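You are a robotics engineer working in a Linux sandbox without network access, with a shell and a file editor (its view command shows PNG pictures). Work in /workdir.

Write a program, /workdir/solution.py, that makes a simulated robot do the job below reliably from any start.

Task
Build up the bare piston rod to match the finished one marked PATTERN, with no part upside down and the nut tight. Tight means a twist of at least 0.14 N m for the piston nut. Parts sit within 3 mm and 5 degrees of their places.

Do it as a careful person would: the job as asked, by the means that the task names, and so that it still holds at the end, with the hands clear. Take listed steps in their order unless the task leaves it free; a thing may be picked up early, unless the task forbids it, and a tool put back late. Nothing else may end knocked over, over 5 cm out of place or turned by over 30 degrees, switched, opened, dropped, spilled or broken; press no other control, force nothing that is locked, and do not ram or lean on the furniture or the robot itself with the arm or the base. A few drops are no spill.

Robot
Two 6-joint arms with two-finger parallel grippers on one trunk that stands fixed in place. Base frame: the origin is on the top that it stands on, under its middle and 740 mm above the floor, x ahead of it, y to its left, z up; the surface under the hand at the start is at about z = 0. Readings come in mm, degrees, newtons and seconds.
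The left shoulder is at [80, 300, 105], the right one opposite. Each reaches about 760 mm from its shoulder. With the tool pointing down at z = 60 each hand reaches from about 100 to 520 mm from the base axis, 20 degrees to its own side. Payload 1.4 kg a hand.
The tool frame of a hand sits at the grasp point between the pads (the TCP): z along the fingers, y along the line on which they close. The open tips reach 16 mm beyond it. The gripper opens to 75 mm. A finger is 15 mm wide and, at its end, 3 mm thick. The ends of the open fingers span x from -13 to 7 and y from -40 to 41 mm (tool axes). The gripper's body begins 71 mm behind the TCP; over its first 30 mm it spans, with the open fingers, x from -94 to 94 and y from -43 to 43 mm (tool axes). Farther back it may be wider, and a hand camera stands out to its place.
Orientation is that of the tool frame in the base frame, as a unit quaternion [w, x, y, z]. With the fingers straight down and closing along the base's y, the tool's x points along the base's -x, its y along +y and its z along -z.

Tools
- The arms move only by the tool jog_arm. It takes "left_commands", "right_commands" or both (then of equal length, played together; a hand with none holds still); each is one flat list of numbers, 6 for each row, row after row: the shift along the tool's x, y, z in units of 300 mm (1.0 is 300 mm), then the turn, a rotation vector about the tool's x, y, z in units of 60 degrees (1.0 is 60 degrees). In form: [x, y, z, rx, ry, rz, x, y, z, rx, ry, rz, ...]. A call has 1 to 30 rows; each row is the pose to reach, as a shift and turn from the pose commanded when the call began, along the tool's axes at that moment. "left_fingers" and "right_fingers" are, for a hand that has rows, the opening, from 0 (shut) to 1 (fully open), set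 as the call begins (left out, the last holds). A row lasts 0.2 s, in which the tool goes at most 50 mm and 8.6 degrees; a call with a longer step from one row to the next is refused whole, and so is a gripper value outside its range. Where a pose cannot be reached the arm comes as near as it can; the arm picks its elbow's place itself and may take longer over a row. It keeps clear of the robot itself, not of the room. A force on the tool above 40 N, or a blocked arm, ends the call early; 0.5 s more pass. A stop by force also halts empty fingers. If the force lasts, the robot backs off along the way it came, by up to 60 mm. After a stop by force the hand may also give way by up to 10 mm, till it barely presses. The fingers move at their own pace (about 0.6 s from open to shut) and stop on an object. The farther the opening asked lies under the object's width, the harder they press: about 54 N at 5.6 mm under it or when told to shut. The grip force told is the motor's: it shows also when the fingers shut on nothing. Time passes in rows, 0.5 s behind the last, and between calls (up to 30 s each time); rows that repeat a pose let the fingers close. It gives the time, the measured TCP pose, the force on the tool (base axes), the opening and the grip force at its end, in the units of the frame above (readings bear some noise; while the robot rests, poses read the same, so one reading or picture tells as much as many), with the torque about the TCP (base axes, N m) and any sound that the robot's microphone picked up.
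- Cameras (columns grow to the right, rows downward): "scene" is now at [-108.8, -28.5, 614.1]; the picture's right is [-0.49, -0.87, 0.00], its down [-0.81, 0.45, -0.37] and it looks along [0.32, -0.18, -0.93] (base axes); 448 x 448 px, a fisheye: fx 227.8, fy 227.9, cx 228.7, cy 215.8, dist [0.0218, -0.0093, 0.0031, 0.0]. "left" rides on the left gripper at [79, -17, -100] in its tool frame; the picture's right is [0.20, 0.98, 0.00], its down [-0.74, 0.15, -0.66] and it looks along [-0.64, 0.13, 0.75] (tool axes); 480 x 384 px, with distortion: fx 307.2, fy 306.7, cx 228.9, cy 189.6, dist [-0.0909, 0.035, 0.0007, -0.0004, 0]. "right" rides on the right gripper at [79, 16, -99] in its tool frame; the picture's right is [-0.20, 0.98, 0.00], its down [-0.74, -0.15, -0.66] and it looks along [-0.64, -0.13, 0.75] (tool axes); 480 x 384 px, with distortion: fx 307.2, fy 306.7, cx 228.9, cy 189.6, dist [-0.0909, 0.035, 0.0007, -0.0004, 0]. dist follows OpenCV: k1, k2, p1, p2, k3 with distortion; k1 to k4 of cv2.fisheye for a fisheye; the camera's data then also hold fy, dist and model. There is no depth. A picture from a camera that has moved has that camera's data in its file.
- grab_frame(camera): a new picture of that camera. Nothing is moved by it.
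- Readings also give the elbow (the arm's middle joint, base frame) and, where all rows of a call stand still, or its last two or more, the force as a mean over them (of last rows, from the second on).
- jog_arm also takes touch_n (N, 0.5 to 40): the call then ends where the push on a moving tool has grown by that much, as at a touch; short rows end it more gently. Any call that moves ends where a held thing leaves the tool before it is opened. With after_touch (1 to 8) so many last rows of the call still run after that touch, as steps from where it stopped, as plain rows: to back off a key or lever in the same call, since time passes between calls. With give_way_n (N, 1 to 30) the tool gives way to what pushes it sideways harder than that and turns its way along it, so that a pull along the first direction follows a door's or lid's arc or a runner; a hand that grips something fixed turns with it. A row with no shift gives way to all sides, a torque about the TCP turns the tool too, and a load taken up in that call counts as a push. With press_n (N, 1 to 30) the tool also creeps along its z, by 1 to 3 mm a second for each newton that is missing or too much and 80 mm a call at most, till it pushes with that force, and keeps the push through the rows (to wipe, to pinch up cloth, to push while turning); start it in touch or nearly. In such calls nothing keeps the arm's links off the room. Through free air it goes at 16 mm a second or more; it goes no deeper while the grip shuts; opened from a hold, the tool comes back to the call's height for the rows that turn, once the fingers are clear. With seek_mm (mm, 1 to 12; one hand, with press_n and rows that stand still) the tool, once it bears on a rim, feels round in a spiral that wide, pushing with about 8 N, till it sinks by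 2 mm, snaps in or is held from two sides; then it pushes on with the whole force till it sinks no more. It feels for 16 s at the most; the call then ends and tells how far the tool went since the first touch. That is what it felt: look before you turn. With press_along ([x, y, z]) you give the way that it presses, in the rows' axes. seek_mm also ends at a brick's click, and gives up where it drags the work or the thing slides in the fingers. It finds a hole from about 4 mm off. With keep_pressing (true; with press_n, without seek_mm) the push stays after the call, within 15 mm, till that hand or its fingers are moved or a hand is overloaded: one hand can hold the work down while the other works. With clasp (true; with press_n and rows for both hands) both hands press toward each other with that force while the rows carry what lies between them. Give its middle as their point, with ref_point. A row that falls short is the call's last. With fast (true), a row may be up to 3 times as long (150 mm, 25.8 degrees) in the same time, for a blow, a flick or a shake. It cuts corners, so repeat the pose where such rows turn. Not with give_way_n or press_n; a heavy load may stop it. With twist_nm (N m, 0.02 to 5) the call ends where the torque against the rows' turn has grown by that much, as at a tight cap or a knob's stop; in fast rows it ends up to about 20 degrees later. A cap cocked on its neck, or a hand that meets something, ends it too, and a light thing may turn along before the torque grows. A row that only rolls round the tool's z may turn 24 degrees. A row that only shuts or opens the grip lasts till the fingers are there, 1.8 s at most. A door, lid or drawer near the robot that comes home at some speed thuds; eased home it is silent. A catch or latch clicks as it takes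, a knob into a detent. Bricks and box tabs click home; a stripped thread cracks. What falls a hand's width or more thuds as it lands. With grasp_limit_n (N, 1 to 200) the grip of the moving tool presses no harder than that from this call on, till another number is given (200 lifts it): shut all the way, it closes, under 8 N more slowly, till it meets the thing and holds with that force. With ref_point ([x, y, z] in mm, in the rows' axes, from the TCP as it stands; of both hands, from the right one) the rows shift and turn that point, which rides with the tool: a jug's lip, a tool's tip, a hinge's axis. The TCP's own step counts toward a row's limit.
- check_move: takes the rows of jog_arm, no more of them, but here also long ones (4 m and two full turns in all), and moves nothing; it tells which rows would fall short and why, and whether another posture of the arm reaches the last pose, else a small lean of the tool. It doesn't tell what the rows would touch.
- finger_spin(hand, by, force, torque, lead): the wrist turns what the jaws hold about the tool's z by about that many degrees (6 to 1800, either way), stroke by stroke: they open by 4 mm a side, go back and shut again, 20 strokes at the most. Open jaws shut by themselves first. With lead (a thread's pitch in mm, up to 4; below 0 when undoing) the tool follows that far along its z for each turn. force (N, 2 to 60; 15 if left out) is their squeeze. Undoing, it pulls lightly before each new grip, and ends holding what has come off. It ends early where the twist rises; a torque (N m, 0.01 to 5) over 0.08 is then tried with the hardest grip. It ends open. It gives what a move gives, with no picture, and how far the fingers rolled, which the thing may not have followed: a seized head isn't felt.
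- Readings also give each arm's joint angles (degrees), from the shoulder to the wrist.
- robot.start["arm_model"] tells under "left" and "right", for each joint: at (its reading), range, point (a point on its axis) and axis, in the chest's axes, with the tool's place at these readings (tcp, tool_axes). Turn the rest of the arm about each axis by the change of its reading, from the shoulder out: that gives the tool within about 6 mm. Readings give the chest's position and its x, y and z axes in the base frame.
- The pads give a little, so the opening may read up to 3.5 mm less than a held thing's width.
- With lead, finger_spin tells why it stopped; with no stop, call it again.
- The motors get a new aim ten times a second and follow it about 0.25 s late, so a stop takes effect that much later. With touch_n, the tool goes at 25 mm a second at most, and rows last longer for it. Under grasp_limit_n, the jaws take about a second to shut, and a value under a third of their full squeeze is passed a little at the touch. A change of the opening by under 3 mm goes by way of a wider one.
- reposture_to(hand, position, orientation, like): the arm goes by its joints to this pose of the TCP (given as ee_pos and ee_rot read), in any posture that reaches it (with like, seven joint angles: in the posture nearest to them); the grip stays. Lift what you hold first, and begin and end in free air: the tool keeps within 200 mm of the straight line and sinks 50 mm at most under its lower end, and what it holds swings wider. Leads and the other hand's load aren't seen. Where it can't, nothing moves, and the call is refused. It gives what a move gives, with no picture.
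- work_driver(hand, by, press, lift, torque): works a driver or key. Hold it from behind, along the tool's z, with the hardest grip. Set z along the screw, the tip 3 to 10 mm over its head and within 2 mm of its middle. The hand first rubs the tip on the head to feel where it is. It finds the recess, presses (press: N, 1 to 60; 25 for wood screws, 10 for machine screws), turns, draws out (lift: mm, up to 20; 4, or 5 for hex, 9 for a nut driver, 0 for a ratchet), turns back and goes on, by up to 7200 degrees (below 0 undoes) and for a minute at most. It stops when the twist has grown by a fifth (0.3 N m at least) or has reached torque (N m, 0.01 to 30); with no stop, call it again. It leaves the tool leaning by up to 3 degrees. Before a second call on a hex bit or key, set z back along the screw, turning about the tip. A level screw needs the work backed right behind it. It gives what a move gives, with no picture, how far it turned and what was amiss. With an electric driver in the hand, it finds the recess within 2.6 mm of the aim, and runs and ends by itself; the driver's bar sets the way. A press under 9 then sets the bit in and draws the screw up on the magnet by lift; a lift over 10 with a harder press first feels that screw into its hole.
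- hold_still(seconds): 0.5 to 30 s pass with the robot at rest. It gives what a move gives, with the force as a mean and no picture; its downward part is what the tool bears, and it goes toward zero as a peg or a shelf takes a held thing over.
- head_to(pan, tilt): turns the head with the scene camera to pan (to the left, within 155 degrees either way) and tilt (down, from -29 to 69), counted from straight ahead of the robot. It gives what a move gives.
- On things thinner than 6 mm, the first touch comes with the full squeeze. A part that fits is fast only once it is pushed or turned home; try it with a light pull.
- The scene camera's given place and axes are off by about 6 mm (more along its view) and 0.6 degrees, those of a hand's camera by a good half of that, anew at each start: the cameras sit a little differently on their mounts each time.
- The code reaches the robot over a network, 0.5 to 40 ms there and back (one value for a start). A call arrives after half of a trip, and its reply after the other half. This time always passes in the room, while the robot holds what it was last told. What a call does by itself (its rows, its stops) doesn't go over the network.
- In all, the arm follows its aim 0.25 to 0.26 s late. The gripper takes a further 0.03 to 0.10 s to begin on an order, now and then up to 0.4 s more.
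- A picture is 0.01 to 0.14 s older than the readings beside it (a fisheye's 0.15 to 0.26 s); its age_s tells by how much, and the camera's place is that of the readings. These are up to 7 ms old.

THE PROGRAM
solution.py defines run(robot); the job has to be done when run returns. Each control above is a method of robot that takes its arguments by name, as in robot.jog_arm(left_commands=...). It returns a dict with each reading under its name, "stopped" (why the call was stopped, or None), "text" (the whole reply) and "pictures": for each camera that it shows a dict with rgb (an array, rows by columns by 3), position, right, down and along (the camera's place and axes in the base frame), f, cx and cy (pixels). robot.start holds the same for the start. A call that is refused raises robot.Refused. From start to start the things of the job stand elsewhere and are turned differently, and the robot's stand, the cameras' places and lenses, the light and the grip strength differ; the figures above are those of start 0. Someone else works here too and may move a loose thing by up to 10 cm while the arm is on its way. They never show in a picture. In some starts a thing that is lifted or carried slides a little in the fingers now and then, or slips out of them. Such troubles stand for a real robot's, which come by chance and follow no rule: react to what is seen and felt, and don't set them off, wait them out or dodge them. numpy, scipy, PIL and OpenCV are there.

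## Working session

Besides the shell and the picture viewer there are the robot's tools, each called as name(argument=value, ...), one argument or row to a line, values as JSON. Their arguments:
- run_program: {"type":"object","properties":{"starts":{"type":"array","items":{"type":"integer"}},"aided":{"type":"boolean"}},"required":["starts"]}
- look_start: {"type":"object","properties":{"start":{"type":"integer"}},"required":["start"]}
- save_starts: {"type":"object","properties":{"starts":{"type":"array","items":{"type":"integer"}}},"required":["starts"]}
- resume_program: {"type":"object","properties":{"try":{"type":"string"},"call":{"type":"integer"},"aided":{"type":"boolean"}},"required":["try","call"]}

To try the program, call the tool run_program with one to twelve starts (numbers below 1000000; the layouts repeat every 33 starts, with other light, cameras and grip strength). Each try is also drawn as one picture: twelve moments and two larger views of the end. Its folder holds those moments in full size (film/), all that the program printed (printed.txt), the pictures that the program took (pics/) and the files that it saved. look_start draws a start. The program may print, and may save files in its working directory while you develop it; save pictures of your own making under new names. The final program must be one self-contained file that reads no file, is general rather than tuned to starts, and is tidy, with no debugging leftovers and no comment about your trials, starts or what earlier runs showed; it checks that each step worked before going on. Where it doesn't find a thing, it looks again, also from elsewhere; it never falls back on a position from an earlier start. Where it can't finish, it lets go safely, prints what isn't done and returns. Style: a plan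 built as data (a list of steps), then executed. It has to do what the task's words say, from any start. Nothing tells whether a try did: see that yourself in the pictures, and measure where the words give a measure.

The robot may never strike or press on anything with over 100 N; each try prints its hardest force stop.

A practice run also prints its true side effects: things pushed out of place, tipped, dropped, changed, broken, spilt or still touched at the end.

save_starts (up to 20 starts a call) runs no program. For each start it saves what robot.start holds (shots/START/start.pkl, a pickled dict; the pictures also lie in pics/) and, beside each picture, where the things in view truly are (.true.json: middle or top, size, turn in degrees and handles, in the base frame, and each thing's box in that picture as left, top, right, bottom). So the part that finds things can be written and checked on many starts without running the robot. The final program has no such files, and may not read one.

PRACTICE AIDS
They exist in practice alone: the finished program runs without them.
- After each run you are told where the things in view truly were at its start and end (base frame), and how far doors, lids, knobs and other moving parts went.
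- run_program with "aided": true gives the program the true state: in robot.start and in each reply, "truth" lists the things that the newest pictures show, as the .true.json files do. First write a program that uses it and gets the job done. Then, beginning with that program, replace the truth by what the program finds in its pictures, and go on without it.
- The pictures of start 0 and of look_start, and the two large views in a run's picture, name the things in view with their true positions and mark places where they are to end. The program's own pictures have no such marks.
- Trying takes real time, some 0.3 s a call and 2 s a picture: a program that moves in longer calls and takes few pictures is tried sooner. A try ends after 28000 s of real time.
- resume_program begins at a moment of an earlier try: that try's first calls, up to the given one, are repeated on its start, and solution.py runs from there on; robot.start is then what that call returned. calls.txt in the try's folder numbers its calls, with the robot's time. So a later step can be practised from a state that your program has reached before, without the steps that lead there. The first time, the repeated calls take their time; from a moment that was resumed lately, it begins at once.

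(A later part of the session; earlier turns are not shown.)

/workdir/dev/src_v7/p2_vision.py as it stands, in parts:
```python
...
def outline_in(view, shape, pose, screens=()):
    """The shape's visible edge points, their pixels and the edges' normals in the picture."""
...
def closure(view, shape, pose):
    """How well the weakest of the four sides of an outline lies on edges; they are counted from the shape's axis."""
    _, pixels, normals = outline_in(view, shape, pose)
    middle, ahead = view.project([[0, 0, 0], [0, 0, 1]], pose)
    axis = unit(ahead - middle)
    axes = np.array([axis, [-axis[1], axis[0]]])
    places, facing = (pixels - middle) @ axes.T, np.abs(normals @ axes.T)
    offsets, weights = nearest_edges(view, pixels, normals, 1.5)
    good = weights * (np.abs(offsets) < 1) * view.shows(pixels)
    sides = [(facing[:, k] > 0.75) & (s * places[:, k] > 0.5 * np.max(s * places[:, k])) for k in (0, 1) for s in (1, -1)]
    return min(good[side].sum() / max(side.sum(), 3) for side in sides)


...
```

```bash
cd /workdir; cat src/p5_survey.py src/p6_skills.py
```

```text
# ---------------------------------------------------- calibration and searching

STAND = stand_shape(3)


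class Calibration:
    """The stand's place and each arm's joint offsets and camera mount that best explain all sights of the stand."""
    SPREAD = np.r_[20, 20, 3, np.tile([1.5, 0.7, 0.7, 2, 2, 3, 3, 3, 3, 0.4, 0.4, 0.4], 2)]
    FLOOR = np.diag(np.array([0.5, 0.5, 0.5, 0.1, 0.1, 0.1]) ** 2)

    def __init__(self, rig):
        self.rig, self.rough = rig, rig.room.stand
        self.values = np.zeros(len(self.SPREAD))
        self.sights = {arm: [] for arm in rig.arms.values()}

    def unpack(self, values):
        stand = self.rough @ shift(*values[:2]) @ turn("z", values[2])
        return stand, [(arm, own[:6], arm.given_mount @ to_pose(own[6:]))
                       for arm, own in zip(self.sights, values[3:].reshape(2, 12))]

    def misfit(self, values):
        stand, arms = self.unpack(values)
        terms = [values / self.SPREAD]
        for arm, offsets, mount in arms:
            if self.sights[arm]:
                q, rounding, seen, weight = map(np.array, zip(*self.sights[arm]))
                off = to_vector(inv(arm.tool_at(q + offsets) @ rounding @ mount @ seen) @ stand)
                terms.append((weight @ off[..., None]).ravel())
        return np.concatenate(terms)

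    def add(self, arm, view, fit):
        self.sights[arm].append((arm.joints - arm.offsets, inv(arm.tool_at(arm.read_joints)) @ arm.read_pose,
                                 inv(view.pose) @ fit.pose, np.linalg.cholesky(inv(fit.covariance + self.FLOOR)).T))
        self.values = least_squares(self.misfit, self.values, loss="soft_l1", f_scale=3).x
        self.rig.room.stand, arms = self.unpack(self.values)
        for arm, offsets, mount in arms:
            arm.offsets, arm.mount = offsets, mount


def look_over_table(rig, pan=0.0):
    if abs(rig.state["head pan, tilt"][0] - pan) + abs(rig.state["head pan, tilt"][1] - 62) > 2:
        rig.call("head_to", pan=pan, tilt=62)
    return View(rig.picture("scene"))


def find_the_stands(rig):
    for pan in (0, -30, 30):
        view = look_over_table(rig, pan)
        try:
            stand, pattern = find_stands(view)
        except Trouble:
            continue
        stand = fit_edges([view], stand_shape(4), stand, (10, 10, 0.1, 0.1, 0.1, 6), (2, 1.5, 1.5)).pose
        rig.room = Room(shift(*stand[:2, 3]) @ turn("z", heading(stand)), pattern)
        rig.calibration = Calibration(rig)
        return
    raise Trouble("the rod and the PATTERN are not both in view")


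def calibrate(rig, side, count=7):
    """Look at the stand from postures that differ as much as they can."""
    arm = rig.arms[side]
    arm.other.park()
    sights = rig.calibration.sights[arm]
    poses, joints = arm.viewpoints(rig.room.stand[:3, 3] + 70 * UP, (200, 300), (25, 90))
    apart = 1000 - np.linalg.norm(joints - arm.joints, axis=1)
    for _ in range(min(2 * count, len(poses))):
        choice = apart.argmax()
        apart = np.minimum(apart, np.linalg.norm((joints - joints[choice]) * [1, 1, 1, 1, 1, 0.5], axis=1))
        try:
            arm.travel(poses[choice], FULL_OPENING)
        except NoWay:
            continue
        view = arm.look()
        start = search(view, STAND, rig.room.stand, 55, (-6, -3, 0, 3, 6), (-15, 0, 15))
        fit = fit_edges([view], STAND, start, (30, 30, 30, 8, 8, 8), (5, 4, 3, 2, 1.5, 1.5))
        if fit.quality > 0.55:
            rig.calibration.add(arm, view, fit)
        if len(sights) >= count:
            return
    raise Trouble(f"the {arm.side} camera does not see the stand well")


def view_of(rig, target, distance, elevation, without=()):
    """A free hand's picture of a point, from about this elevation and from a new side; None if no hand gets there."""
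    options = []
    for arm in rig.arms.values():
        if arm.part is None:
            poses, joints = arm.viewpoints(target, distance, (0.6 * elevation, 1.5 * elevation), without)
            eyes = (poses @ arm.mount)[:, :3, 3]
            steep = np.degrees(np.arcsin(unit(eyes - target)[:, 2]))
            costs = np.linalg.norm((joints - arm.joints) * MM_PER_DEGREE, axis=1)
            costs += 12 * abs(steep - elevation) - arm.sign * target[1]
            costs += sum(6 * (100 - np.linalg.norm(eyes - eye, axis=1)).clip(0) for eye in rig.eyes[-3:])
            options += [(costs[i], arm, poses[i]) for i in np.argsort(costs)[:2]]
    for _, arm, pose in sorted(options, key=lambda option: option[0]):
        try:
            arm.other.park()
            arm.travel(pose, FULL_OPENING)
        except NoWay:
            continue
        return arm.look()
    return None


def well_seen(room, view, points, radius, without=()):
    """Whether things of this radius at these places on the table would show whole, near and from above."""
    points, eye = np.reshape(points, (-1, 3)), view.pose[:3, 3]
    around = points[:, None] + np.c_[polygon(radius, 8), np.zeros(8)]
    return ((np.linalg.norm(eye - points, axis=1) < 340) & (unit(eye - points)[:, 2] > 0.6)
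            & view.shows(view.project(around)).all(1) & room.in_sight(eye, points, without))


def or_propped(room, view, part, fit):
    """This fit of a part, or None, unless the part shows better as leaning on the plate of a stand."""
    edges = np.concatenate([plate @ plate_edges() for plate in (room.stand, room.pattern)])
    near = np.linalg.norm(edges[:, :3, 3] - fit.pose[:3, 3], axis=1) < 45 if fit else True
    propped = find_propped(view, part, edges[near & view.shows(view.project(edges[:, :3, 3]))])
    if propped is None or not well_seen(room, view, propped.pose[:3, 3], 0.7 * part.radius, (part,))[0]:
        return fit
    return fit if fit and 1.3 * fit.support > propped.support else propped


def notice(rig, view, wanted=()):
    """Note the loose parts that a hand's picture shows, and forget those that have gone; wanted ones may have tumbled."""
    def may_lie_at(point):
        if part in room.loose and np.linalg.norm(point - room.loose[part][:3, 3]) < 30:
            return True
        return (room.free_around(point * [1, 1, 0], (part,))[0] > part.height / 3
                and well_seen(room, view, point, 0.7 * part.radius, (part,))[0])

    room, rated, fits, found = rig.room, [], {}, {}
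    for score, part, top in sightings(view):
        if score > 0.6 and part not in room.seated and well_seen(room, view, top, 1, PARTS)[0]:
            fit = standing(view, part, top)
            rated.append((score * fit.quality * (fit.seen > 0.8), part, fit))
    for merit, part, fit in sorted(rated, key=lambda rating: -rating[0]):
        if merit > 0.36 and all(np.linalg.norm((fit.pose - other.pose)[:2, 3]) > 20 for other in fits.values()):
            fits.setdefault(part, fit)
    for part, pose in room.loose.items():
        if part not in fits and view.shows(view.project(pose[:3, 3])):
            fit = refit(view, part, pose)
            if fit.quality > (0.48 if on_end(pose) else 0.55) and fit.seen > 0.7:
                fits[part] = fit
    room.loose.update({part: fit.pose for part, fit in fits.items()})
    for part in PARTS:
        fit = fits.get(part)
        due = part in room.loose and well_seen(room, view, room.loose[part][:3, 3], part.radius + 8, (part,))[0]
        if due or part in wanted:
            fit = fit or find_tumbled(view, part, may_lie_at)
            fit = or_propped(room, view, part, fit) if part in room.last_seen else fit
        if fit:
            found[part] = room.loose[part] = fit.pose
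        elif due:
            room.forget(part)
    return found


def hints(rig, missing):
    """Places where the head's camera shows something like a missing part, the likeliest first."""
    for arm in rig.arms.values():
        arm.park()
    view, room = look_over_table(rig), rig.room
    for arm in rig.arms.values():
        centres, radii = arm_balls(arm.sign, arm.joints, arm.gap)
        view.cover_balls(centres, 0.7 * radii)
    places = []
    for score, _, top in sorted(sightings(view), key=lambda s: -s[0] - 0.15 * (s[1] in missing)):
        known = places + [pose[:3, 3] for pose in room.loose.values()]
        if score > 0.5 and room.free_around(top, PARTS)[0] > 0 and all(np.linalg.norm((top - place)[:2]) > 30 for place in known):
            places.append(top)
    return places[:len(missing) + 2]


def find_parts(rig, wanted=PARTS):
    """Look where the head's camera hints, then all over the table in widening circles, till these parts are found."""
    room = rig.room

    def missing():
        return [part for part in wanted if part not in room.loose]

    if not missing():
        return
    unseen = np.array(list(itertools.product(range(-40, 641, 40), range(-640, 641, 40), [15.0])))
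    unseen = unseen[(room.free_around(unseen) > 10) & (np.hypot(unseen[:, 0] - 60, np.abs(unseen[:, 1]) - 300) < 620)]
    places = hints(rig, missing())
    while missing() and len(unseen):
        if places:
            place = places.pop(0)
        else:
            nearest = np.linalg.norm(unseen - room.last_seen.get(missing()[0], room.stand[:3, 3]), axis=1).argmin()
            apart = np.linalg.norm(unseen - unseen[nearest], axis=1)
            place, unseen = unseen[apart < 100].mean(0), unseen[apart > 45]
        view = view_of(rig, np.r_[place[:2], 15], (200, 260), 82, PARTS)
        if view:
            notice(rig, view, [part for part in missing() if part in room.last_seen or not places])
            unseen = unseen[~well_seen(room, view, unseen, 35)]
        places = [place for place in places if room.free_around(place)[0] > 0]
    if missing():
        raise Lost("not found: " + ", ".join(part.name for part in missing()))


# ------------------------------------------------------------- handling parts

LIFT = 70.0
WAY_UP = np.linspace(0, LIFT, 5)
FLANGE_PINCH = (-11, 3)
TAKERS_GRIP = (-50, (12, 3))            # pitch and pinch with which the gland is taken over
AZIMUTHS = np.arange(0.0, 360.0, 6.0)
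ROLLS = np.array([0.0, -16.0, 16.0])    # of the jaws, about a part that lies on its side


def grip_on(azimuth, pitch, pinch):
    """The tool's pose in a part's frame; `pinch` is how far over its middle and how far along the fingers."""
    return shift(z=pinch[0]) @ aim(azimuth, pitch) @ shift(x=2, z=-pinch[1])


def opening_for(part):
    return min(2 * part.radius + 18, FULL_OPENING)


def tip_height(poses, opening):
    """How high the lowest corner of the fingers' ends is."""
    corners = itertools.product((-13, 7), (-opening / 2 - 3, opening / 2 + 3), [16], [1])
    return (poses[..., 2, :] @ np.transpose(list(corners))).min(-1)


def raised(poses, heights):
    """Tool poses lifted off the table: up along the pads, or back along the fingers where the camera hangs under them."""
    ways = np.where(poses[..., 2:3, 0] < 0, poses[..., :3, 2], UP - poses[..., 2:3, 1] * poses[..., :3, 1])
    return shift(*np.moveaxis(ways / ways[..., 2:] * np.asarray(heights)[..., None], -1, 0)) @ poses


def hover_height(part):
    return ROD_TOP + 12 + part.height / 2


def rod_reach(arm, part, grip):
    """How well the hand gets from over the rod's end down to the part's seat, for each turn about the rod."""
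    places = shift(z=np.linspace(hover_height(part), part.seat, 4))
    ways = arm.rig.room.stand @ turn("z", AZIMUTHS)[:, None] @ places @ grip
    return arm.comfort(ways, part.width + 10, ("rod", "clutter", part))


def held_for_rod(arm):
    """Whether the rod would pass between fingers and camera, the tips not reach under the part, and the arm get there."""
    part, axis, grip = arm.part, arm.held[:3, 2], inv(arm.held)
    return (0.25 < axis[0] < 0.94 and axis[2] < 0 and tip_height(grip, 0) > -part.height / 2 - 4.5
            and rod_reach(arm, part, grip).max() > 0)


@dataclass
class Style:
    """A way to take a part from the table."""
    pitch: float                # from the part's axis; from upright where the jaws close on its faces
    pinch: tuple
    by_faces: bool = False
    tips: float = 1.5           # their least height over the table
    margin: float = 3.0         # the least room around the hand

    def goals(self, part, pose):
        """The tool poses that take a part in this way."""
        if self.by_faces or on_end(pose):
            turns = [90, -90] if self.by_faces else AZIMUTHS[::10] if part.flats and self.margin > 1 else AZIMUTHS
            azimuths = heading(pose[:, [2]] if self.by_faces else pose) + np.array(turns)
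            upward = UP if self.by_faces else pose[:3, 2] * pose[2, 2]
            goals = shift(*pose[:3, 3]) @ swing(UP, upward) @ grip_on(azimuths, self.pitch, self.pinch)
        else:
            ends = [pose] if part is GLAND else [pose, pose @ turn("x", 180)]
            rolls = 180 * (self.pitch > 0) + ROLLS
            goals = np.concatenate([end @ grip_on(heading(inv(end)[:, [2]]) + rolls, self.pitch, self.pinch) for end in ends])
        return shift(z=(self.tips + max(part.table_under(pose), 0) - tip_height(goals, opening_for(part))).clip(0)) @ goals


@dataclass
class Grasp:
    rating: float
    arm: Arm
    goal: np.ndarray
    style: Style
    for_rod: bool


def best_grasp(rig, part, styles, for_rod=False):
    """The grasp with most room and joint slack; level jaws are preferred."""
    pose, options = rig.room.loose[part], []
    for arm, style in itertools.product(rig.arms.values(), styles):
        goals = style.goals(part, pose)
        rating = arm.comfort(raised(goals[:, None], WAY_UP), opening_for(part), ("table", part), style.margin)
        rating *= rig.rng.uniform(0.9, 1, len(rating)) - (2.4 * np.abs(goals[:, 2, 1])).clip(0, 0.8)
        here = later = rating.max()
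        if for_rod:
            mounter, grip = (arm.other, TAKERS_GRIP) if upside_down(pose) else (arm, (style.pitch, style.pinch))
            later = rod_reach(mounter, part, grip_on(0, *grip)).max()
        options.append(Grasp(min(here, later) + 0.05 * (here + later), arm, goals[rating.argmax()], style, for_rod))
    return max(options, key=lambda grasp: grasp.rating)


def styles_for(part, pose):
    """All ways to take a part that lies so. From low down the nut shows badly, as its flats mirror the table."""
    if upside_down(pose):
        return [Style(pitch, (11, 4)) for pitch in (-15, 0, 15, 30)]
    if on_end(pose):
        return [Style(pitch, part.pinch) for pitch in range(-30, 1 if part is NUT else 31, 15)]
    pitches = np.arange(-120, -59, 15)
    pitches, pinch = (np.r_[pitches, -pitches], FLANGE_PINCH) if part is GLAND else (pitches, part.pinch)
    return [Style(pitch, pinch) for pitch in pitches] + [Style(pitch, (0, 2), by_faces=True) for pitch in range(-30, 46, 15)]


def choose_grasp(rig, part):
    """A grasp that leads on to the rod if there is one, else any that has room, else one for a cramped place."""
    pose = rig.room.loose[part]
    styles = styles_for(part, pose)
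    direct = [Style(pitch, part.pinch) for pitch in ((-20, -25, -30, -35) if on_end(pose) else (-50, -57, -64))]
    grasp = best_grasp(rig, part, styles if upside_down(pose) else direct, for_rod=True)
    if grasp.rating > 2.5:
        return grasp
    grasp = best_grasp(rig, part, styles)
    if grasp.rating > 1:
        return grasp
    over_plate = [replace(style, tips=12) for style in styles if pose[2, 3] > 7.5 and (style.by_faces or on_end(pose))]
    return best_grasp(rig, part, [replace(style, margin=0.5) for style in styles + over_plate])


def between_pads(arm, part, held):
    """A part's pose in the tool frame as the shut pads make it; the gap tells whether a nut is held by its corners."""
    if abs(held[1, 2]) > 0.7:
        return shift(y=-held[1, 3]) @ about(held[:3, 3], swing(held[:3, 2], [0, held[1, 2], 0])) @ held
    lean = np.degrees(np.arctan2(held[0, 2], held[2, 2]))
    return shift(held[0, 3], 0, held[2, 3]) @ turn("y", lean) @ turn("z", 30 * (arm.gap > part.width + 0.7))


def close_on(arm, part, pose):
    """Shut the fingers on a part that lies at this pose."""
    held = inv(arm.pose) @ pose
    if held[2, 2] > 0 and part is not GLAND:
        held = held @ turn("x", 180)
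    by_flange = part is GLAND and inv(held)[2, 3] < 0
    arm.width = part.height if abs(held[1, 2]) > 0.7 else 2 * part.radius if by_flange else part.width
    arm.set_fingers(0)
    if arm.lost_grip or arm.gap > arm.width + 3.5:
        raise Trouble(f"the fingers missed the {part.name}")
    arm.part, arm.held = part, between_pads(arm, part, held)


def let_go(arm, opening):
    arm.set_fingers(opening)
    arm.part = None


def measure_held(arm, view):
    """Fit the held part in a picture of its own hand's camera; it may have slid or swung in the fingers."""
    part, held, options = arm.part, between_pads(arm, arm.part, arm.held), []
    if arm.lost_grip:
        raise Trouble(f"the {part.name} has left the fingers")
    for lean in range(-21, 22, 3):
        pose = arm.pose @ about(held[:3, 3], turn("y", lean)) @ held
        slide = search(view, part.shape, pose, 30, depths=(-8, -4, 0, 4, 8)) - pose
        fit = fit_edges([view], part.shape, shift(*slide[:3, 3]) @ pose, (3, 3, 3, 0.3, 0.3, 0.3), (3, 2, 1.5, 1.5))
        held_so = inv(arm.pose) @ fit.pose
        options.append((fit.support * (0.86 if lean else 1) * (fit.quality > 0.4 and abs(held_so[1, 3]) < 3.5), held_so))
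    support, held = max(options, key=lambda option: option[0])
    debug("in hand", part.name, support, options[7][0], held[:3, 3] - arm.held[:3, 3], round(angle(held[:3, 2], arm.held[:3, 2]), 1), arm.gap, tr(arm.rig, part))
    if support > 0:
        arm.held = held


def pick_up(rig, part):
    """Take a part from the table. It may be moved meanwhile, so it is looked at three times on the way down."""
    room, grasp = rig.room, choose_grasp(rig, part)
    arm, opening, gone = grasp.arm, opening_for(part), Trouble(f"the {part.name} is not where it was")
    debug("pick", part.name, arm.side, grasp.rating, grasp.style, "roll", round(grasp.goal[2, 1], 2), room.loose[part][:3, 3], room.loose[part][:3, 2])

    def goal_at(pose):
        goals = grasp.style.goals(part, pose)
        misses = np.linalg.norm(to_vector(inv(grasp.goal) @ goals), axis=1)
        if misses.min() > 28 or abs(pose[2, 2] - planned[2, 2]) > 0.5:
            raise gone
        return goals[misses.argmin()]

    def seen_again(pose):
        fit = fit_edges([arm.look()], part.shape, pose, (3, 3, 2, 0.5, 0.5, 5), (6, 4, 3, 2, 1.5))
        debug("   seen again", fit.quality, (fit.pose - pose)[:3, 3], arm.reading("force"))
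        if fit.quality < 0.3 or np.linalg.norm((fit.pose - pose)[:2, 3]) > 5:
            raise gone
        return fit.pose

    planned = room.loose[part]
    if grasp.rating <= 0:
        room.forget(part)
        raise Trouble(f"no hand gets at the {part.name}")
    arm.other.park()
    above = raised(grasp.goal, LIFT)
    arm.travel(above, FULL_OPENING if arm.comfort(above[None, None], FULL_OPENING, ("table", part), 8)[0] > 0 else opening)
    pose = notice(rig, arm.look(), [part]).get(part)
    if pose is None:
        room.forget(part)
        raise gone
    goal = goal_at(pose)
    if arm.comfort(raised(goal, WAY_UP[:-1])[None], opening, ("table", part), grasp.style.margin)[0] < -1.4:
        raise Trouble(f"something is in the way of taking the {part.name}")
    arm.set_fingers(opening)
    arm.settle(raised(goal, 2 * pose[2, 3] + 10 - tip_height(goal, opening)), 2)
    pose = seen_again(pose)
    arm.settle(goal_at(pose))
    pose = seen_again(pose)
    room.forget(part)
    close_on(arm, part, pose)
    arm.stance = shift(*-pose[:2, 3]) @ arm.pose @ arm.held
    arm.glide(raised(goal, LIFT), 6)
    measure_held(arm, arm.look())


def putting(arm, places, lean):
    """Tool poses that put the held part on these places, leaning by so much between the fingers."""
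    held = about(arm.held[:3, 3], turn("y", lean)) @ arm.held
    return shift(z=arm.part.radius * np.sin(np.radians(abs(lean)))) @ places @ inv(held)


def choose_place(arm):
    """A free place for the held part, if possible one from where it can be taken for the rod, and the lean it needs."""
    def promise(place):
        rig.room.loose[part] = place
        grasp = choose_grasp(rig, part)
        del rig.room.loose[part]
        return grasp.rating + 100 * grasp.for_rod

    rig, part, n = arm.rig, arm.part, 600
    spots = shift(rig.rng.uniform(150, 430, n), rig.rng.uniform(-330, 330, n))
    places = spots @ turn("z", rig.rng.uniform(0, 360, n)) @ arm.stance
    for lean in (0, 10, -10, 22, -22):
        rating = arm.comfort(raised(putting(arm, places, lean)[:, None], WAY_UP), opening_for(part), ("table",))
        rating = np.minimum(rating, rig.room.free_around(places[:, :3, 3]) - part.radius - 35)
        if rating.max() > 1:
            return max(places[np.argsort(-rating)[:min(8, np.sum(rating > 1))]], key=promise), lean
    raise Trouble(f"there is no free place for the {part.name}")


def set_down(arm):
    """Put the held part on the table."""
    part, (place, lean) = arm.part, choose_place(arm)
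    debug("set down", part.name, place[:3, 3], lean)
    arm.other.park()
    arm.travel(raised(putting(arm, place, lean), LIFT))
    measure_held(arm, arm.look())
    arm.settle(shift(z=14) @ putting(arm, place, lean), 1.5)
    arm.jog(line_of(arm.pose, shift(z=-2) @ putting(arm, place, lean), 2), touch_n=6)
    let_go(arm, opening_for(part))
    arm.glide(raised(arm.pose, LIFT))
    arm.rig.room.loose[part] = place


def choose_handover(giver, taker):
    """Where the giver holds the gland out, and the taker's grip on it, fingers crossed."""
    rng, n, best = giver.rig.rng, 6000, (0, None, None)
    places = shift(rng.uniform(130, 430, n), rng.uniform(-220, 220, n), rng.uniform(110, 330, n))
    yaw, tilt, roll = (rng.uniform(*span, n) for span in ((-180, 180), (40, 140), (-180, 180)))
    glands = places @ turn("z", yaw) @ turn("y", tilt) @ turn("z", roll)
    giving = glands[:, None] @ inv(giver.held) @ shift(z=[0, -45])
    reached = giver.slack(giver.joints_for(giving)).min(1) > 8
    glands, giving = glands[reached], giving[reached]
    for cross in (90, -90):
        grip = grip_on(heading(inv(giver.held)[:, [1]]) - 90 + cross, *TAKERS_GRIP)
        taking = glands[:, None] @ shift(z=[0, 45]) @ grip
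        for i in np.flatnonzero(taker.slack(taker.joints_for(taking)).min(1) > 8)[:150]:
            ways = [(giver, giver.joints_for(giving[i])), (taker, taker.joints_for(taking[i]))]
            room = min(arm.clearance(q, FULL_OPENING, ("other arm",)).min() for arm, q in ways)
            balls = [arm_balls(arm.sign, q[0], 66) for arm, q in ways]
            apart = [ball_gap(centres[:LINK_BALLS], radii[:LINK_BALLS], *other)
                     for (centres, radii), other in (balls, balls[::-1])]
            rating = min(min(arm.slack(q).min() for arm, q in ways), 20) + min(room, *apart, 40) - glands[i, 2, 3] / 15
            if min(room, *apart) > 20 and rating > best[0]:
                best = rating, giving[i, 0], grip
    if best[1] is None:
        raise Trouble("the hands find no place to meet")
    debug("handover", best[0], (best[1] @ giver.held)[:3, 3])
    return best[1:]


def hand_over(giver):
    """Pass the gland to the other hand, which takes it by its other end."""
    taker = giver.other
    taker.park()
    offer, grip = choose_handover(giver, taker)
    giver.travel(offer)
    measure_held(giver, giver.look())
    gland = giver.pose @ giver.held
    taker.travel(gland @ shift(z=45) @ grip, FULL_OPENING)
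    for back in (14, 0):
        view = taker.look()
        fit = fit_edges([view], GLAND.shape, search(view, GLAND.shape, gland, 25), (5, 5, 5, 1.5, 1.5, 1.5), (5, 4, 3, 2, 1.5))
        debug("taker sees", fit.quality, to_vector(inv(gland) @ fit.pose))
        if fit.quality < 0.3:
            raise Trouble("the gland is not seen in the other hand")
        gland = fit.pose
        taker.settle(gland @ shift(z=back) @ grip)
    close_on(taker, GLAND, gland)
    taker.stance = GLAND.on_end[0]
    let_go(giver, FULL_OPENING)
    giver.glide(giver.pose @ shift(z=-45))
    measure_held(taker, taker.look())


def fetch(rig, part):
    """Get a part into a hand, in a grip that suits the rod; gives that arm."""
    for _ in range(6):
        arm = rig.holder(part)
        if arm is None:
            find_parts(rig, [part])
            pick_up(rig, part)
        elif held_for_rod(arm):
            return arm
        elif upside_down(arm.stance):
            hand_over(arm)
        else:
            set_down(arm)
    raise Trouble(f"no grip on the {part.name} suits the rod")
```

```bash
cd /workdir; python - <<'E'
import re
p='src/p2_vision.py'
s=open(p).read()
s=s.replace('''    _, pixels, normals = outline_in(view, shape, pose)
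    middle, ahead''','''    _, pixels, normals = outline_in(view, shape, pose)
    if len(pixels) < 12:
        return 0.0
    middle, ahead''')
open(p,'w').write(s)
E
cat dev/build.sh; sed -n 1,40p dev/logs.py; cat dev/full.py; cat dev/sab6.py
```

```text
#!/bin/bash
cd /workdir; cat src/p[1-8]*.py dev/harness.py "$@" > solution.py; python -c "import solution"
exec(open('/workdir/dev/fake.py').read())
P_={p.name:p for p in PARTS}
_c={}
def load(run):
    if run not in _c: _c[run]=pickle.load(open(glob.glob(f'/workdir/runs/{run}/log.pkl')[0],'rb'))
    return _c[run]
def vw(l):
    v=View(l['pic'],l['tool']@l['mount']); hand=Shape(1)
    for body in [FINGER_HULL*[1,s,1]+[0,s*l['gap']/2,0] for s in(-1,1)]+[RACK_HULL]: v.cover(body,l['tool'],7); hand.hull(body)
    v.screens.append((hand,l['tool'])); return v
def room_of(l):
    d=l['state']; r=Room(np.array(d['stand']),np.array(d['pattern'])); r.loose={P_[n]:np.array(T) for n,T in d['loose'].items()}; r.seated=[P_[n] for n in d['seated']]; return r
def crop(v,items,c,half=60,scale=4,label=''):
    c=np.clip(np.round(c).astype(int),half,v.size-half); im=draw(v,items,scale,(c[0]-half,c[1]-half,c[0]+half,c[1]+half)).copy(); cv2.putText(im,label,(3,14),0,.5,(255,0,0)); return im
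def px(v,shape,pose,screens=()):
    p=outline_in(v,shape,pose,screens)[1]; return p[v.frames(p)]
def truth(l,part): 
    t=[t for t in l['r'].get('truth',[]) if N[t['name']] is part]; return t[0] if t else None
def rig_at(run,n):
    """offline rig as it stood after call n"""
    L=load(run); rig=fake(1); d=[l for l in L[:n] if 'state' in l][-1]['state']
    rig.state=[l['r'] for l in L[:n] if l['r'] and 'clock' in l['r']][-1]; rig.room=room_of(dict(state=d))
    for s,a in rig.arms.items():
        e=d['arms'][s]; a.mount,a.offsets,a.part,a.held=np.array(e['mount']),np.array(e['offsets']),P_.get(e['part']),np.array(e['held'])
    return rig
def debug(*a): print(*a)
run=guarded(run)
def run(robot):
    rig=Rig(robot)
    for step in PLAN[:5]: assert carry_out(rig,step)
    def lay(rig):
        arm=fetch(rig,GLAND); debug('holding with',arm.side); set_down(arm); rig.call('hold_still',seconds=2); arm.look(); debug('laid',tr(rig,GLAND))
    carry_out(rig,Step('lay',lay,(),3))
    print('mounted gland',carry_out(rig,PLAN[5]))
run=guarded(run)
```

```bash
cd /workdir; cat src/p3_arm.py src/p4_motion.py
```

```text
# ---------------------------------------------------------------- kinematics

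UPPER_ARM, FOREARM, WRIST, ELBOW_BEND = 264.0, 252.2, 74.0, 13.77
WRIST_TO_TCP = (44.0, 0.0, 166.4)
FULL_OPENING = 75.0
FINGER_HULL = np.array([(1, 0, 18), (-6, 0, 18), (1, 3, 18), (-6, 3, 18), (5, 25, -52), (7, 25, -64), (7, 0, -60),
                        (-95, 0, -70), (-95, 15, -70)], float)
RACK_HULL = np.array(list(itertools.product((-100, 9), (-65, 65), (-70, -85))), float)
BASE_RANGE, BASE_AHEAD, LEAST_ELBOW, LEAST_REACH = (-80.0, 150.0), 95.0, 30.0, 50.0
UPPER_BALLS, LINK_BALLS, BULKY_BALLS = 5, 16, 60
SOFTNESS = np.array([0, 0.02, 0.02, 0.2, 0.42, 1.07])


def link_frames(sign, q):
    """Upper arm, forearm, wrist and tool for joint angles (..., 6); sign is 1 on the left."""
    q = np.moveaxis(np.asarray(q, float), -1, 0)
    upper = shift(60, 300 * sign, 105) @ turn("z", -sign * q[0]) @ shift(x=20) @ turn("y", q[1])
    fore = upper @ shift(z=UPPER_ARM) @ turn("y", q[2] - ELBOW_BEND)
    wrist = fore @ shift(z=FOREARM) @ turn("y", q[3] + ELBOW_BEND) @ shift(z=WRIST)
    tool = wrist @ turn("x", -sign * (q[4] - 90)) @ turn("z", -sign * q[5]) @ shift(*WRIST_TO_TCP)
    return upper, fore, wrist, tool


def joint_angles(sign, T):
    """The inverse of link_frames' tool pose; NaN where it is too far."""
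    w = T[..., :3, 3] - T[..., :3, :3] @ WRIST_TO_TCP - [60, 300 * sign, 105]
    base = np.arctan2(w[..., 1], w[..., 0])
    R = turn("z", -np.degrees(base)) @ T
    lean = (np.arctan2(R[..., 0, 2], R[..., 2, 2]) + 0.8) % (2 * np.pi) - 0.8
    out = np.hypot(w[..., 0], w[..., 1]) - 20 - WRIST * np.sin(lean)
    high = w[..., 2] - WRIST * np.cos(lean)
    cos = (out ** 2 + high ** 2 - UPPER_ARM ** 2 - FOREARM ** 2) / (2 * UPPER_ARM * FOREARM)
    bend = np.arccos(np.where(np.abs(cos) < 1, cos, np.nan))
    shoulder = np.arctan2(out, high) - np.arctan2(FOREARM * np.sin(bend), UPPER_ARM + FOREARM * np.cos(bend))
    q = np.stack([-sign * base, shoulder, bend, lean - shoulder - bend,
                  sign * np.arcsin(np.clip(R[..., 1, 2], -1, 1)), -sign * np.arctan2(R[..., 1, 0], R[..., 1, 1])], -1)
    return np.degrees(q) + [0, 0, ELBOW_BEND, -ELBOW_BEND, 90, 0]


def wrist_reach(q):
    """How far the wrist stands out from the axis of the first joint."""
    slopes = np.radians(np.cumsum(q[..., 1:4], -1) - [0, ELBOW_BEND, 0])
    return 20 + np.sin(slopes) @ [UPPER_ARM, FOREARM, WRIST]


def sag(sign, q):
    """The degrees by which the hand's weight bends each joint."""
    heights = (link_frames(sign, q[..., None, :] + np.eye(7, 6))[3] @ [-26, -2 * sign, -94, 1])[..., 2]
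    return SOFTNESS * (heights[..., 6:] - heights[..., :6])


def hand_balls(sign, gap):
    """Balls (x, y, z, radius) that cover a hand, in its tool frame; those of the fingers' ends come last."""
    balls = [(x, y, -77, 14) for x in (-7, -27, -47, -67, -87) for y in (-44, -22, 0, 22, 44)]
    balls += [(-44, 0, z, 32) for z in (-105, -140, -175)] + [(-90, 0, -97, 16)]
    balls += [(x, -sign * x / 5, -124 + x / 10, 9) for x in (0, 20, 40, 60)] + [(83, -17 * sign, -111, 21)]
    finger = [(-64, 8, -52, 11), (-44, 7, -40, 11), (-26, 8, -40, 12), (-6, 9, -42, 13), (-22, 4, -20, 10),
              (-5, 5, -22, 11), (-6, 3, -6, 9), (-2, 2, 4, 6), (0, 1, 12, 4)]
    return np.array(balls + [(x, s * (gap / 2 + y), z, r) for x, y, z, r in finger for s in (-1, 1)], float)


def arm_balls(sign, q, gap, load=()):
    """Centres (..., n, 3) and radii of the balls on an arm; those of the upper arm first, those of the hand last."""
    upper = [(0, 0, z, 40) for z in (50, 100, 150, 200)] + [(0, 0, UPPER_ARM, 58)]
    fore = [(x, 0, z, 38) for x in (-53, 0) for z in (60, 110, 160)] + [(x, 0, 205, 38) for x in (-35, 0)] + [(0, 0, FOREARM, 42)]
    wrist = [(-72, 0, 5, 42), (-30, 0, -35, 36)]
    hand = np.vstack([hand_balls(sign, gap), np.reshape(load, (-1, 4))])
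    groups = [np.array(g, float) for g in (upper, fore, wrist, hand)]
    centres = [g[:, :3] @ np.swapaxes(T[..., :3, :3], -1, -2) + T[..., None, :3, 3]
               for g, T in zip(groups, link_frames(sign, q))]
    return np.concatenate(centres, -2), np.concatenate([g[:, 3] for g in groups])


# ------------------------------------------------------------ room and motion

MM_PER_DEGREE = np.array([6.5, 6.5, 5.0, 4.0, 3.0, 2.0])
ROW_UNITS = np.array([300, 300, 300, 60, 60, 60])
TRANSIT_MARGIN = 28.0


def block(pose, x=0.0, half=(0, 0), radius=0.0, z=(0, 0)):
    """An upright obstacle: a rectangle, `x` ahead of `pose`, widened by `radius`."""
    return [*apply(pose, [x, 0, 0])[:2], np.radians(heading(pose)), *half, radius, *z]


ARM_BASES = [base for y in (300, -300) for base in (block(shift(60, y), half=(39, 111), z=(0, 62)),
                                                    block(shift(54, y), radius=63, z=(0, 138)))]
POST_FOOT = [block(shift(), radius=52, z=(0, 49)), block(shift(), half=(30, 30), radius=4, z=(0, 58)),
             block(shift(), half=(18, 18), radius=12, z=(0, 106))]
LEANING_POST = [block(shift(), 9 - 0.3 * z, (23, 0), 17, (z, z + 155)) for z in range(105, 720, 155)]
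BODY = ARM_BASES + POST_FOOT + LEANING_POST


def distances(blocks, centres, radii):
    """From each ball (..., n) to each block (last axis)."""
    x, y, yaw, hx, hy, radius, z0, z1 = np.transpose(blocks)
    dx, dy, z = centres[..., :1] - x, centres[..., 1:2] - y, centres[..., 2:]
    u, v = np.abs(dx * np.cos(yaw) + dy * np.sin(yaw)) - hx, np.abs(dy * np.cos(yaw) - dx * np.sin(yaw)) - hy
    flat = np.hypot(u.clip(0), v.clip(0)) + np.maximum(u, v).clip(None, 0) - radius
    high = np.maximum(z0 - z, z - z1)
    return np.hypot(flat.clip(0), high.clip(0)) + np.maximum(flat, high).clip(None, 0) - radii[:, None]


def ball_gap(centres, radii, others, other_radii):
    apart = np.sqrt(np.maximum((centres ** 2).sum(-1)[..., None] + (others ** 2).sum(-1)[..., None, :]
                               - 2 * centres @ np.swapaxes(others, -1, -2), 0))
    return (apart - radii[:, None] - other_radii).min((-1, -2))


class Room:
    """What is known of the table: the two stands, the loose parts and those on the rod."""

    def __init__(self, stand, pattern):
        self.stand, self.pattern = stand, pattern
        self.loose, self.last_seen = {}, {}
        self.seated = []
        self.maybe_on_rod = None

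    def blocks(self, without=()):
        """The obstacles; "clutter" is the layer over the table in which an unseen part may lie."""
        stand, pattern = self.stand, self.pattern
        found = [block(stand, half=(40, 50), z=(0, 10)), block(stand, half=(24, 20), z=(0, 44)),
                 block(pattern, -6, (46, 52), z=(0, 36)), block(pattern, radius=27, z=(0, 90)),
                 block(pattern, radius=23, z=(0, 169)), block(pattern, radius=13, z=(0, 197)),
                 block(pattern, 455, (300, 900), z=(0, 80)), block(pattern, 540, (300, 900), z=(0, 260))]
        if "table" not in without:
            found.append(block(shift(), half=(2000, 2000), z=(-500, 0 if "clutter" in without else 36)))
        if "rod" not in without:
            found += [block(stand, radius=10, z=(0, SHOULDER)), block(stand, radius=7, z=(0, ROD_TOP))]
            found += [block(stand, radius=p.radius, z=(p.seat - p.height / 2, p.seat + p.height / 2)) for p in self.seated]
        return np.array(found + BODY + [p.block(pose) for p, pose in self.loose.items() if p not in without])

    def free_around(self, points, without=()):
        """The distance from points to the nearest thing on the table."""
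        return distances(self.blocks(("table", *without)), np.reshape(points, (-1, 3)), np.zeros(1)).min(1)

    def in_sight(self, eyes, targets, without=()):
        """Whether the lines from eyes to targets are free, but for things that stand at the target."""
        eyes, targets = np.broadcast_arrays(np.atleast_2d(eyes), targets)
        blocks = self.blocks(("table", *without))
        room = distances(blocks, np.linspace(eyes, 0.1 * eyes + 0.9 * targets, 30), np.zeros(1)).min(0)
        return np.all((room > 8) | (np.linalg.norm(blocks[:, :2] - targets[:, None, :2], axis=2) < 10), 1)

    def forget(self, part):
        if part in self.loose:
            self.last_seen[part] = self.loose.pop(part)[:3, 3]


class Arm:
    """One arm: what its readings truly mean, where it can go, and how it gets there."""

    def __init__(self, rig, side):
        self.rig, self.side = rig, side
        self.sign = 1 if side == "left" else -1
        self.limits = np.delete(rig.robot.start["arm_model"][side]["range"], 2, 0).T
        self.limits[:, 0], self.limits[0, 2] = BASE_RANGE, LEAST_ELBOW
        self.given_mount = inv(self.read_pose) @ View(rig.robot.start["pictures"][side]).given_pose
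        self.mount, self.offsets = self.given_mount, np.zeros(6)
        self.rest = shift(230, self.sign * 420, 250) @ aim(self.sign * 35, 35)
        self.part, self.width, self.held, self.stance = None, 0.0, np.eye(4), np.eye(4)
        self.shunned = []

    def reading(self, name):
        return self.rig.state[f"{self.side}_{name}"]

    @property
    def other(self):
        return self.rig.arms[SIDES[1 - SIDES.index(self.side)]]

    @property
    def gap(self):
        return self.reading("finger_gap")

    @property
    def lost_grip(self):
        return self.gap < self.width - 5

    @property
    def read_pose(self):
        T = shift(*self.reading("ee_pos"))
        T[:3, :3] = Rotation.from_quat(np.roll(self.reading("ee_rot"), -1)).as_matrix()
        return T

    @property
    def read_joints(self):
        return np.delete(self.reading("joint angles"), 2)

    @property
    def joints(self):
        return self.read_joints + self.offsets + sag(self.sign, self.read_joints)

    @property
    def pose(self):
        return self.tool_at(self.joints) @ inv(self.tool_at(self.read_joints)) @ self.read_pose

    @property
    def load(self):
        """The held part's balls in the tool frame."""
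        if self.part is None:
            return ()
        balls = self.part.balls()
        return np.c_[apply(self.held, balls[:, :3]), balls[:, 3]]

    def tool_at(self, q):
        return link_frames(self.sign, q)[3]

    def joints_for(self, poses):
        return joint_angles(self.sign, poses)

    def slack(self, q):
        """Degrees left before a joint stop or a posture that was not reached; negative where out of reach."""
        least = np.minimum(q - self.offsets - self.limits[0], self.limits[1] + self.offsets - q).min(-1)
        least = np.minimum(least, (wrist_reach(q) - LEAST_REACH) / 4)
        least = np.minimum(least, (BASE_AHEAD - q[..., 0]).clip(4.5))   # reaching backward is a last choice
        for posture in self.shunned:
            least = np.minimum(least, 3 * (np.linalg.norm(q - posture, axis=-1) - 12))
        return np.nan_to_num(least, nan=-90)

    def clearance(self, q, gap=None, without=(), loaded=True, other=None):
        """The least distance between this arm, at joint angles (n, 6), and anything else."""
        q, gap = np.nan_to_num(q), self.gap if gap is None else gap
        centres, radii = arm_balls(self.sign, q, gap, self.load if loaded else ())
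        as_read, sizes = arm_balls(self.sign, q - self.offsets, gap)    # the robot keeps off its body by its readings
        least = distances(self.rig.room.blocks(without), centres[:, UPPER_BALLS:], radii[UPPER_BALLS:]).min((1, 2))
        least = np.minimum(least, distances(BODY, as_read[:, LINK_BALLS:], sizes[LINK_BALLS:]).min((1, 2)) - 2)
        least = np.minimum(least, (centres[..., 2] - radii)[:, UPPER_BALLS:BULKY_BALLS].min(1))
        least = np.minimum(least, ball_gap(centres[:, LINK_BALLS:], radii[LINK_BALLS:], centres[:, :4], radii[:4]) + 5)
        if "other arm" not in without:
            arm = self.other
            balls = arm_balls(arm.sign, arm.joints, arm.gap, arm.load) if other is None else arm_balls(arm.sign, other, 75)
            least = np.minimum(least, ball_gap(centres, radii, *balls))
        return least

    def comfort(self, ways, gap, without=(), margin=3.0):
        """Rates ways (n, steps, 4, 4) by their joint slack and clearance, the other arm resting; negative: no go."""
        q = self.joints_for(ways)
        slack = np.where(np.abs(np.diff(q, axis=1)).max((1, 2), initial=0) < 100, self.slack(q).min(1), -90)
        rating = np.minimum(slack - 1.5, 0)
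        free = np.flatnonzero(slack > 1.5)
        if len(free):
            room = self.clearance(q[free].reshape(-1, 6), gap, without, False, self.joints_for_rest_of_other())
            room = room.reshape(len(free), -1).min(1) - margin
            rating[free] = np.where(room > 0, 2 / (1 / np.minimum(slack[free] - 1.5, 15) + 1 / room.clip(1e-6, 20)), room)
        return rating

    def joints_for_rest_of_other(self):
        return self.other.joints_for(self.other.rest)

    def route(self, goal):
        """Joint angles to pass on the way to `goal`: the shortest way that keeps well clear."""
        start, rng = self.joints, self.rig.rng
        floor = min(*self.clearance(np.array([start, goal])), 12.0) - 2
        for count in (130, 260, 400):
            along = rng.random((4 * count, 1)).clip(0.25, 0.75) * 2 - 0.5
            scatter = rng.normal(size=(4 * count, 6)) * rng.uniform(10, 1.3 * count, (4 * count, 1)) / MM_PER_DEGREE
            nodes = start + along * (goal - start) + scatter
            nodes = nodes[self.slack(nodes) > 3]
            room = self.clearance(nodes)
            nodes = nodes[room > floor + 4][np.argsort(-np.minimum(room[room > floor + 4], TRANSIT_MARGIN), kind="stable")]
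            way = self.way_through(np.vstack([start, goal, rng.permutation(nodes[:2 * count])[:count]]), floor)
            if way is not None:
                return way
        raise NoWay(f"the {self.side} arm finds no clear way")

    def way_through(self, nodes, floor):
        """The cheapest way from the first node to the second; legs are tested only when they come in question."""
        lengths = np.linalg.norm((nodes[:, None] - nodes) * MM_PER_DEGREE, axis=2)
        costs, tested, best = lengths + 40, set(), (1e6, None)
        for _ in range(250):
            total, before = dijkstra(costs, indices=0, return_predecessors=True)
            if total[1] * 1.05 > best[0]:
                break
            way = [1]
            while way[0] != 0:
                way.insert(0, before[way[0]])
            for i, j in set(zip(way, way[1:])) - tested:
                leg = np.linspace(nodes[i], nodes[j], 3 + int(lengths[i, j] / 14))
                room = self.clearance(leg)
                pinch = np.mean((1 - room / TRANSIT_MARGIN).clip(0) ** 2)
                barred = room.min() < floor or wrist_reach(leg).min() < min(*wrist_reach(leg[[0, -1]]), LEAST_REACH)
                costs[i, j] = costs[j, i] = costs[i, j] + 12 * pinch * lengths[i, j] + 1e7 * barred
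                tested |= {(i, j), (j, i)}
            best = min(best, (costs[way[:-1], way[1:]].sum(), nodes[way[1:]]), key=lambda option: option[0])
        return best[1]

    def jog(self, poses, **options):
        """Run through true poses, one for each row; gives the reason if the robot stopped early."""
        q = self.joints_for(np.asarray(poses))
        if np.isnan(q).any():
            raise Trouble(f"the {self.side} hand cannot reach that far")
        read = self.tool_at(q - self.offsets - sag(self.sign, q - self.offsets))
        while len(read):
            read = np.concatenate([line_of(self.read_pose, read[0], 16), read[1:]])
            if self.send(to_vector(inv(self.read_pose) @ read[:30]) / ROW_UNITS, **options):
                break
            read = read[30:]
        return self.rig.state["stopped"]

    def send(self, rows, **options):
        return self.rig.call("jog_arm", **{f"{self.side}_commands": np.ravel(rows).tolist()}, **options)["stopped"]

    def glide(self, pose, step=8.0):
        """Go to a pose in a straight line."""
        stopped = self.jog(line_of(self.pose, pose, step))
        if stopped:
            raise Trouble(f"the {self.side} arm was stopped: {stopped}")

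    def settle(self, pose, within=0.8, tries=5):
        """Go to a pose and take out what the soft joints leave over."""
        for _ in range(tries):
            self.glide(pose)
            if self.miss(pose) < within or np.linalg.norm(self.reading("force")) > 15:
                break
        self.expect(pose, 4)

    def miss(self, pose):
        return np.linalg.norm(to_vector(inv(pose) @ self.pose).reshape(2, 3), axis=1).max()

    def expect(self, pose, within):
        if self.miss(pose) > within:
            self.shunned = self.shunned[-2:] + [self.joints_for(pose)]
            raise Trouble(f"the {self.side} hand fell short by {self.miss(pose):.0f} mm")

    def press_down(self, force, **options):
        """Press straight down, then ease off so that the arm does not spring."""
        down = (-self.pose[2, :3]).tolist()
        self.send(np.zeros((5, 6)), press_n=force, press_along=down, **options)
        debug("      pressed", self.pose[:3, 3], self.reading("force"), (self.rig.state["stopped"] or "")[27:90])
        self.send(np.zeros((8, 6)), press_n=1, press_along=down)
        debug("      eased", self.pose[:3, 3], self.reading("force"))

    def withdraw(self):
        """Leave a tight place by the straight way that gains the most room."""
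        pose, best = self.pose, (self.clearance(self.joints[None])[0], None)
        if best[0] > 15:
            return
        for direction in unit([UP, UP - pose[:3, 2], -pose[:3, 2]]):
            way = shift(*np.outer(direction, np.arange(0, 181, 6))) @ pose
            q = self.joints_for(way)
            room = np.minimum(self.clearance(q), TRANSIT_MARGIN)
            room[np.maximum.accumulate((room < np.maximum.accumulate(room) - 4) | (self.slack(q) < -1))] = -99
            if room.max() > best[0] + 4:
                best = room.max(), way[room.argmax()]
        if best[1] is not None:
            self.glide(best[1], 6)

    def travel(self, pose, fingers=None):
        """Go to a pose by a clear way."""
        goal = self.joints_for(pose)
        if self.slack(goal) < 0:
            raise NoWay(f"the {self.side} hand cannot reach that pose")
        if fingers is not None and abs(fingers - self.gap) > 3:
            self.set_fingers(fingers)
        pace = 42.0 if self.part is None else 30.0
        way, here = [], self.joints
        for there in self.route(goal):
            fine = self.tool_at(np.linspace(here, there, 21))
            steps = to_vector(inv(fine[:-1]) @ fine[1:])
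            size = 20 * max(np.linalg.norm(steps[:, :3], axis=1).max() / pace, np.linalg.norm(steps[:, 3:], axis=1).max() / 7)
            speeds = np.ones(int(size) + 2)
            speeds[[0, -1]] = 0.5
            way += [here + (there - here) * share for share in np.cumsum(speeds) / speeds.sum()]
            here = there
        stopped = self.jog(self.tool_at(np.array(way)))
        if stopped:
            raise Trouble(f"the {self.side} arm was stopped on its way: {stopped}")
        self.expect(pose, 25)

    def park(self):
        if np.abs(to_vector(inv(self.rest) @ self.pose)).max() > 20:
            self.travel(self.rest)

    def set_fingers(self, opening, squeeze=200):
        self.send(np.zeros((1, 6)), grasp_limit_n=squeeze, **{f"{self.side}_fingers": float(opening / FULL_OPENING)})

    def look(self):
        view = View(self.rig.picture(self.side), self.pose @ self.mount)
        hand = Shape(1)
        for body in [FINGER_HULL * [1, s, 1] + [0, s * self.gap / 2, 0] for s in (-1, 1)] + [RACK_HULL]:
            view.cover(body, self.pose, 7)
            hand.hull(body)
        view.screens.append((hand, self.pose))
        self.rig.eyes.append(view.pose[:3, 3])
        return view

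    def viewpoints(self, target, distance, elevation, without=()):
        """Poses, with their joint angles, from which the camera sees the target within these ranges."""
        rng, n = self.rig.rng, 3000
        poses = aim(rng.uniform(-180, 180, n), rng.uniform(-45, 60, n)) @ turn("z", rng.uniform(-25, 25, n))
        cameras = poses @ self.mount
        sight = unit(cameras[:, :3, 2] - 0.25 * cameras[:, :3, 1])
        eyes = target - sight * rng.uniform(*distance, (n, 1))
        poses[:, :3, 3] = eyes - cameras[:, :3, 3]
        q = self.joints_for(poses)
        steep = np.degrees(np.arcsin(-sight[:, 2]))
        good = np.flatnonzero((self.slack(q) > 5) & (steep > elevation[0]) & (steep < elevation[1]))[:400]
        if len(good):
            good = good[(self.clearance(q[good], FULL_OPENING, other=self.joints_for_rest_of_other()) > 35)
                        & self.rig.room.in_sight(eyes[good], target, without)]
        return poses[good], q[good]


class Rig:
    """The robot with its latest readings."""

    def __init__(self, robot):
        self.robot, self.state = robot, robot.start
        self.arms = {side: Arm(self, side) for side in SIDES}
        self.rng = np.random.default_rng(0)
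        self.room = self.calibration = None
        self.eyes = []

    def call(self, control, **arguments):
        try:
            self.state = getattr(self.robot, control)(**arguments)
        except self.robot.Refused as refusal:
            raise Trouble(f"the robot refused a move: {refusal}") from refusal
        return self.state

    def holder(self, part):
        return next((arm for arm in self.arms.values() if arm.part is part), None)

    def picture(self, camera):
        return self.robot.grab_frame(camera=camera)["pictures"][camera]
```

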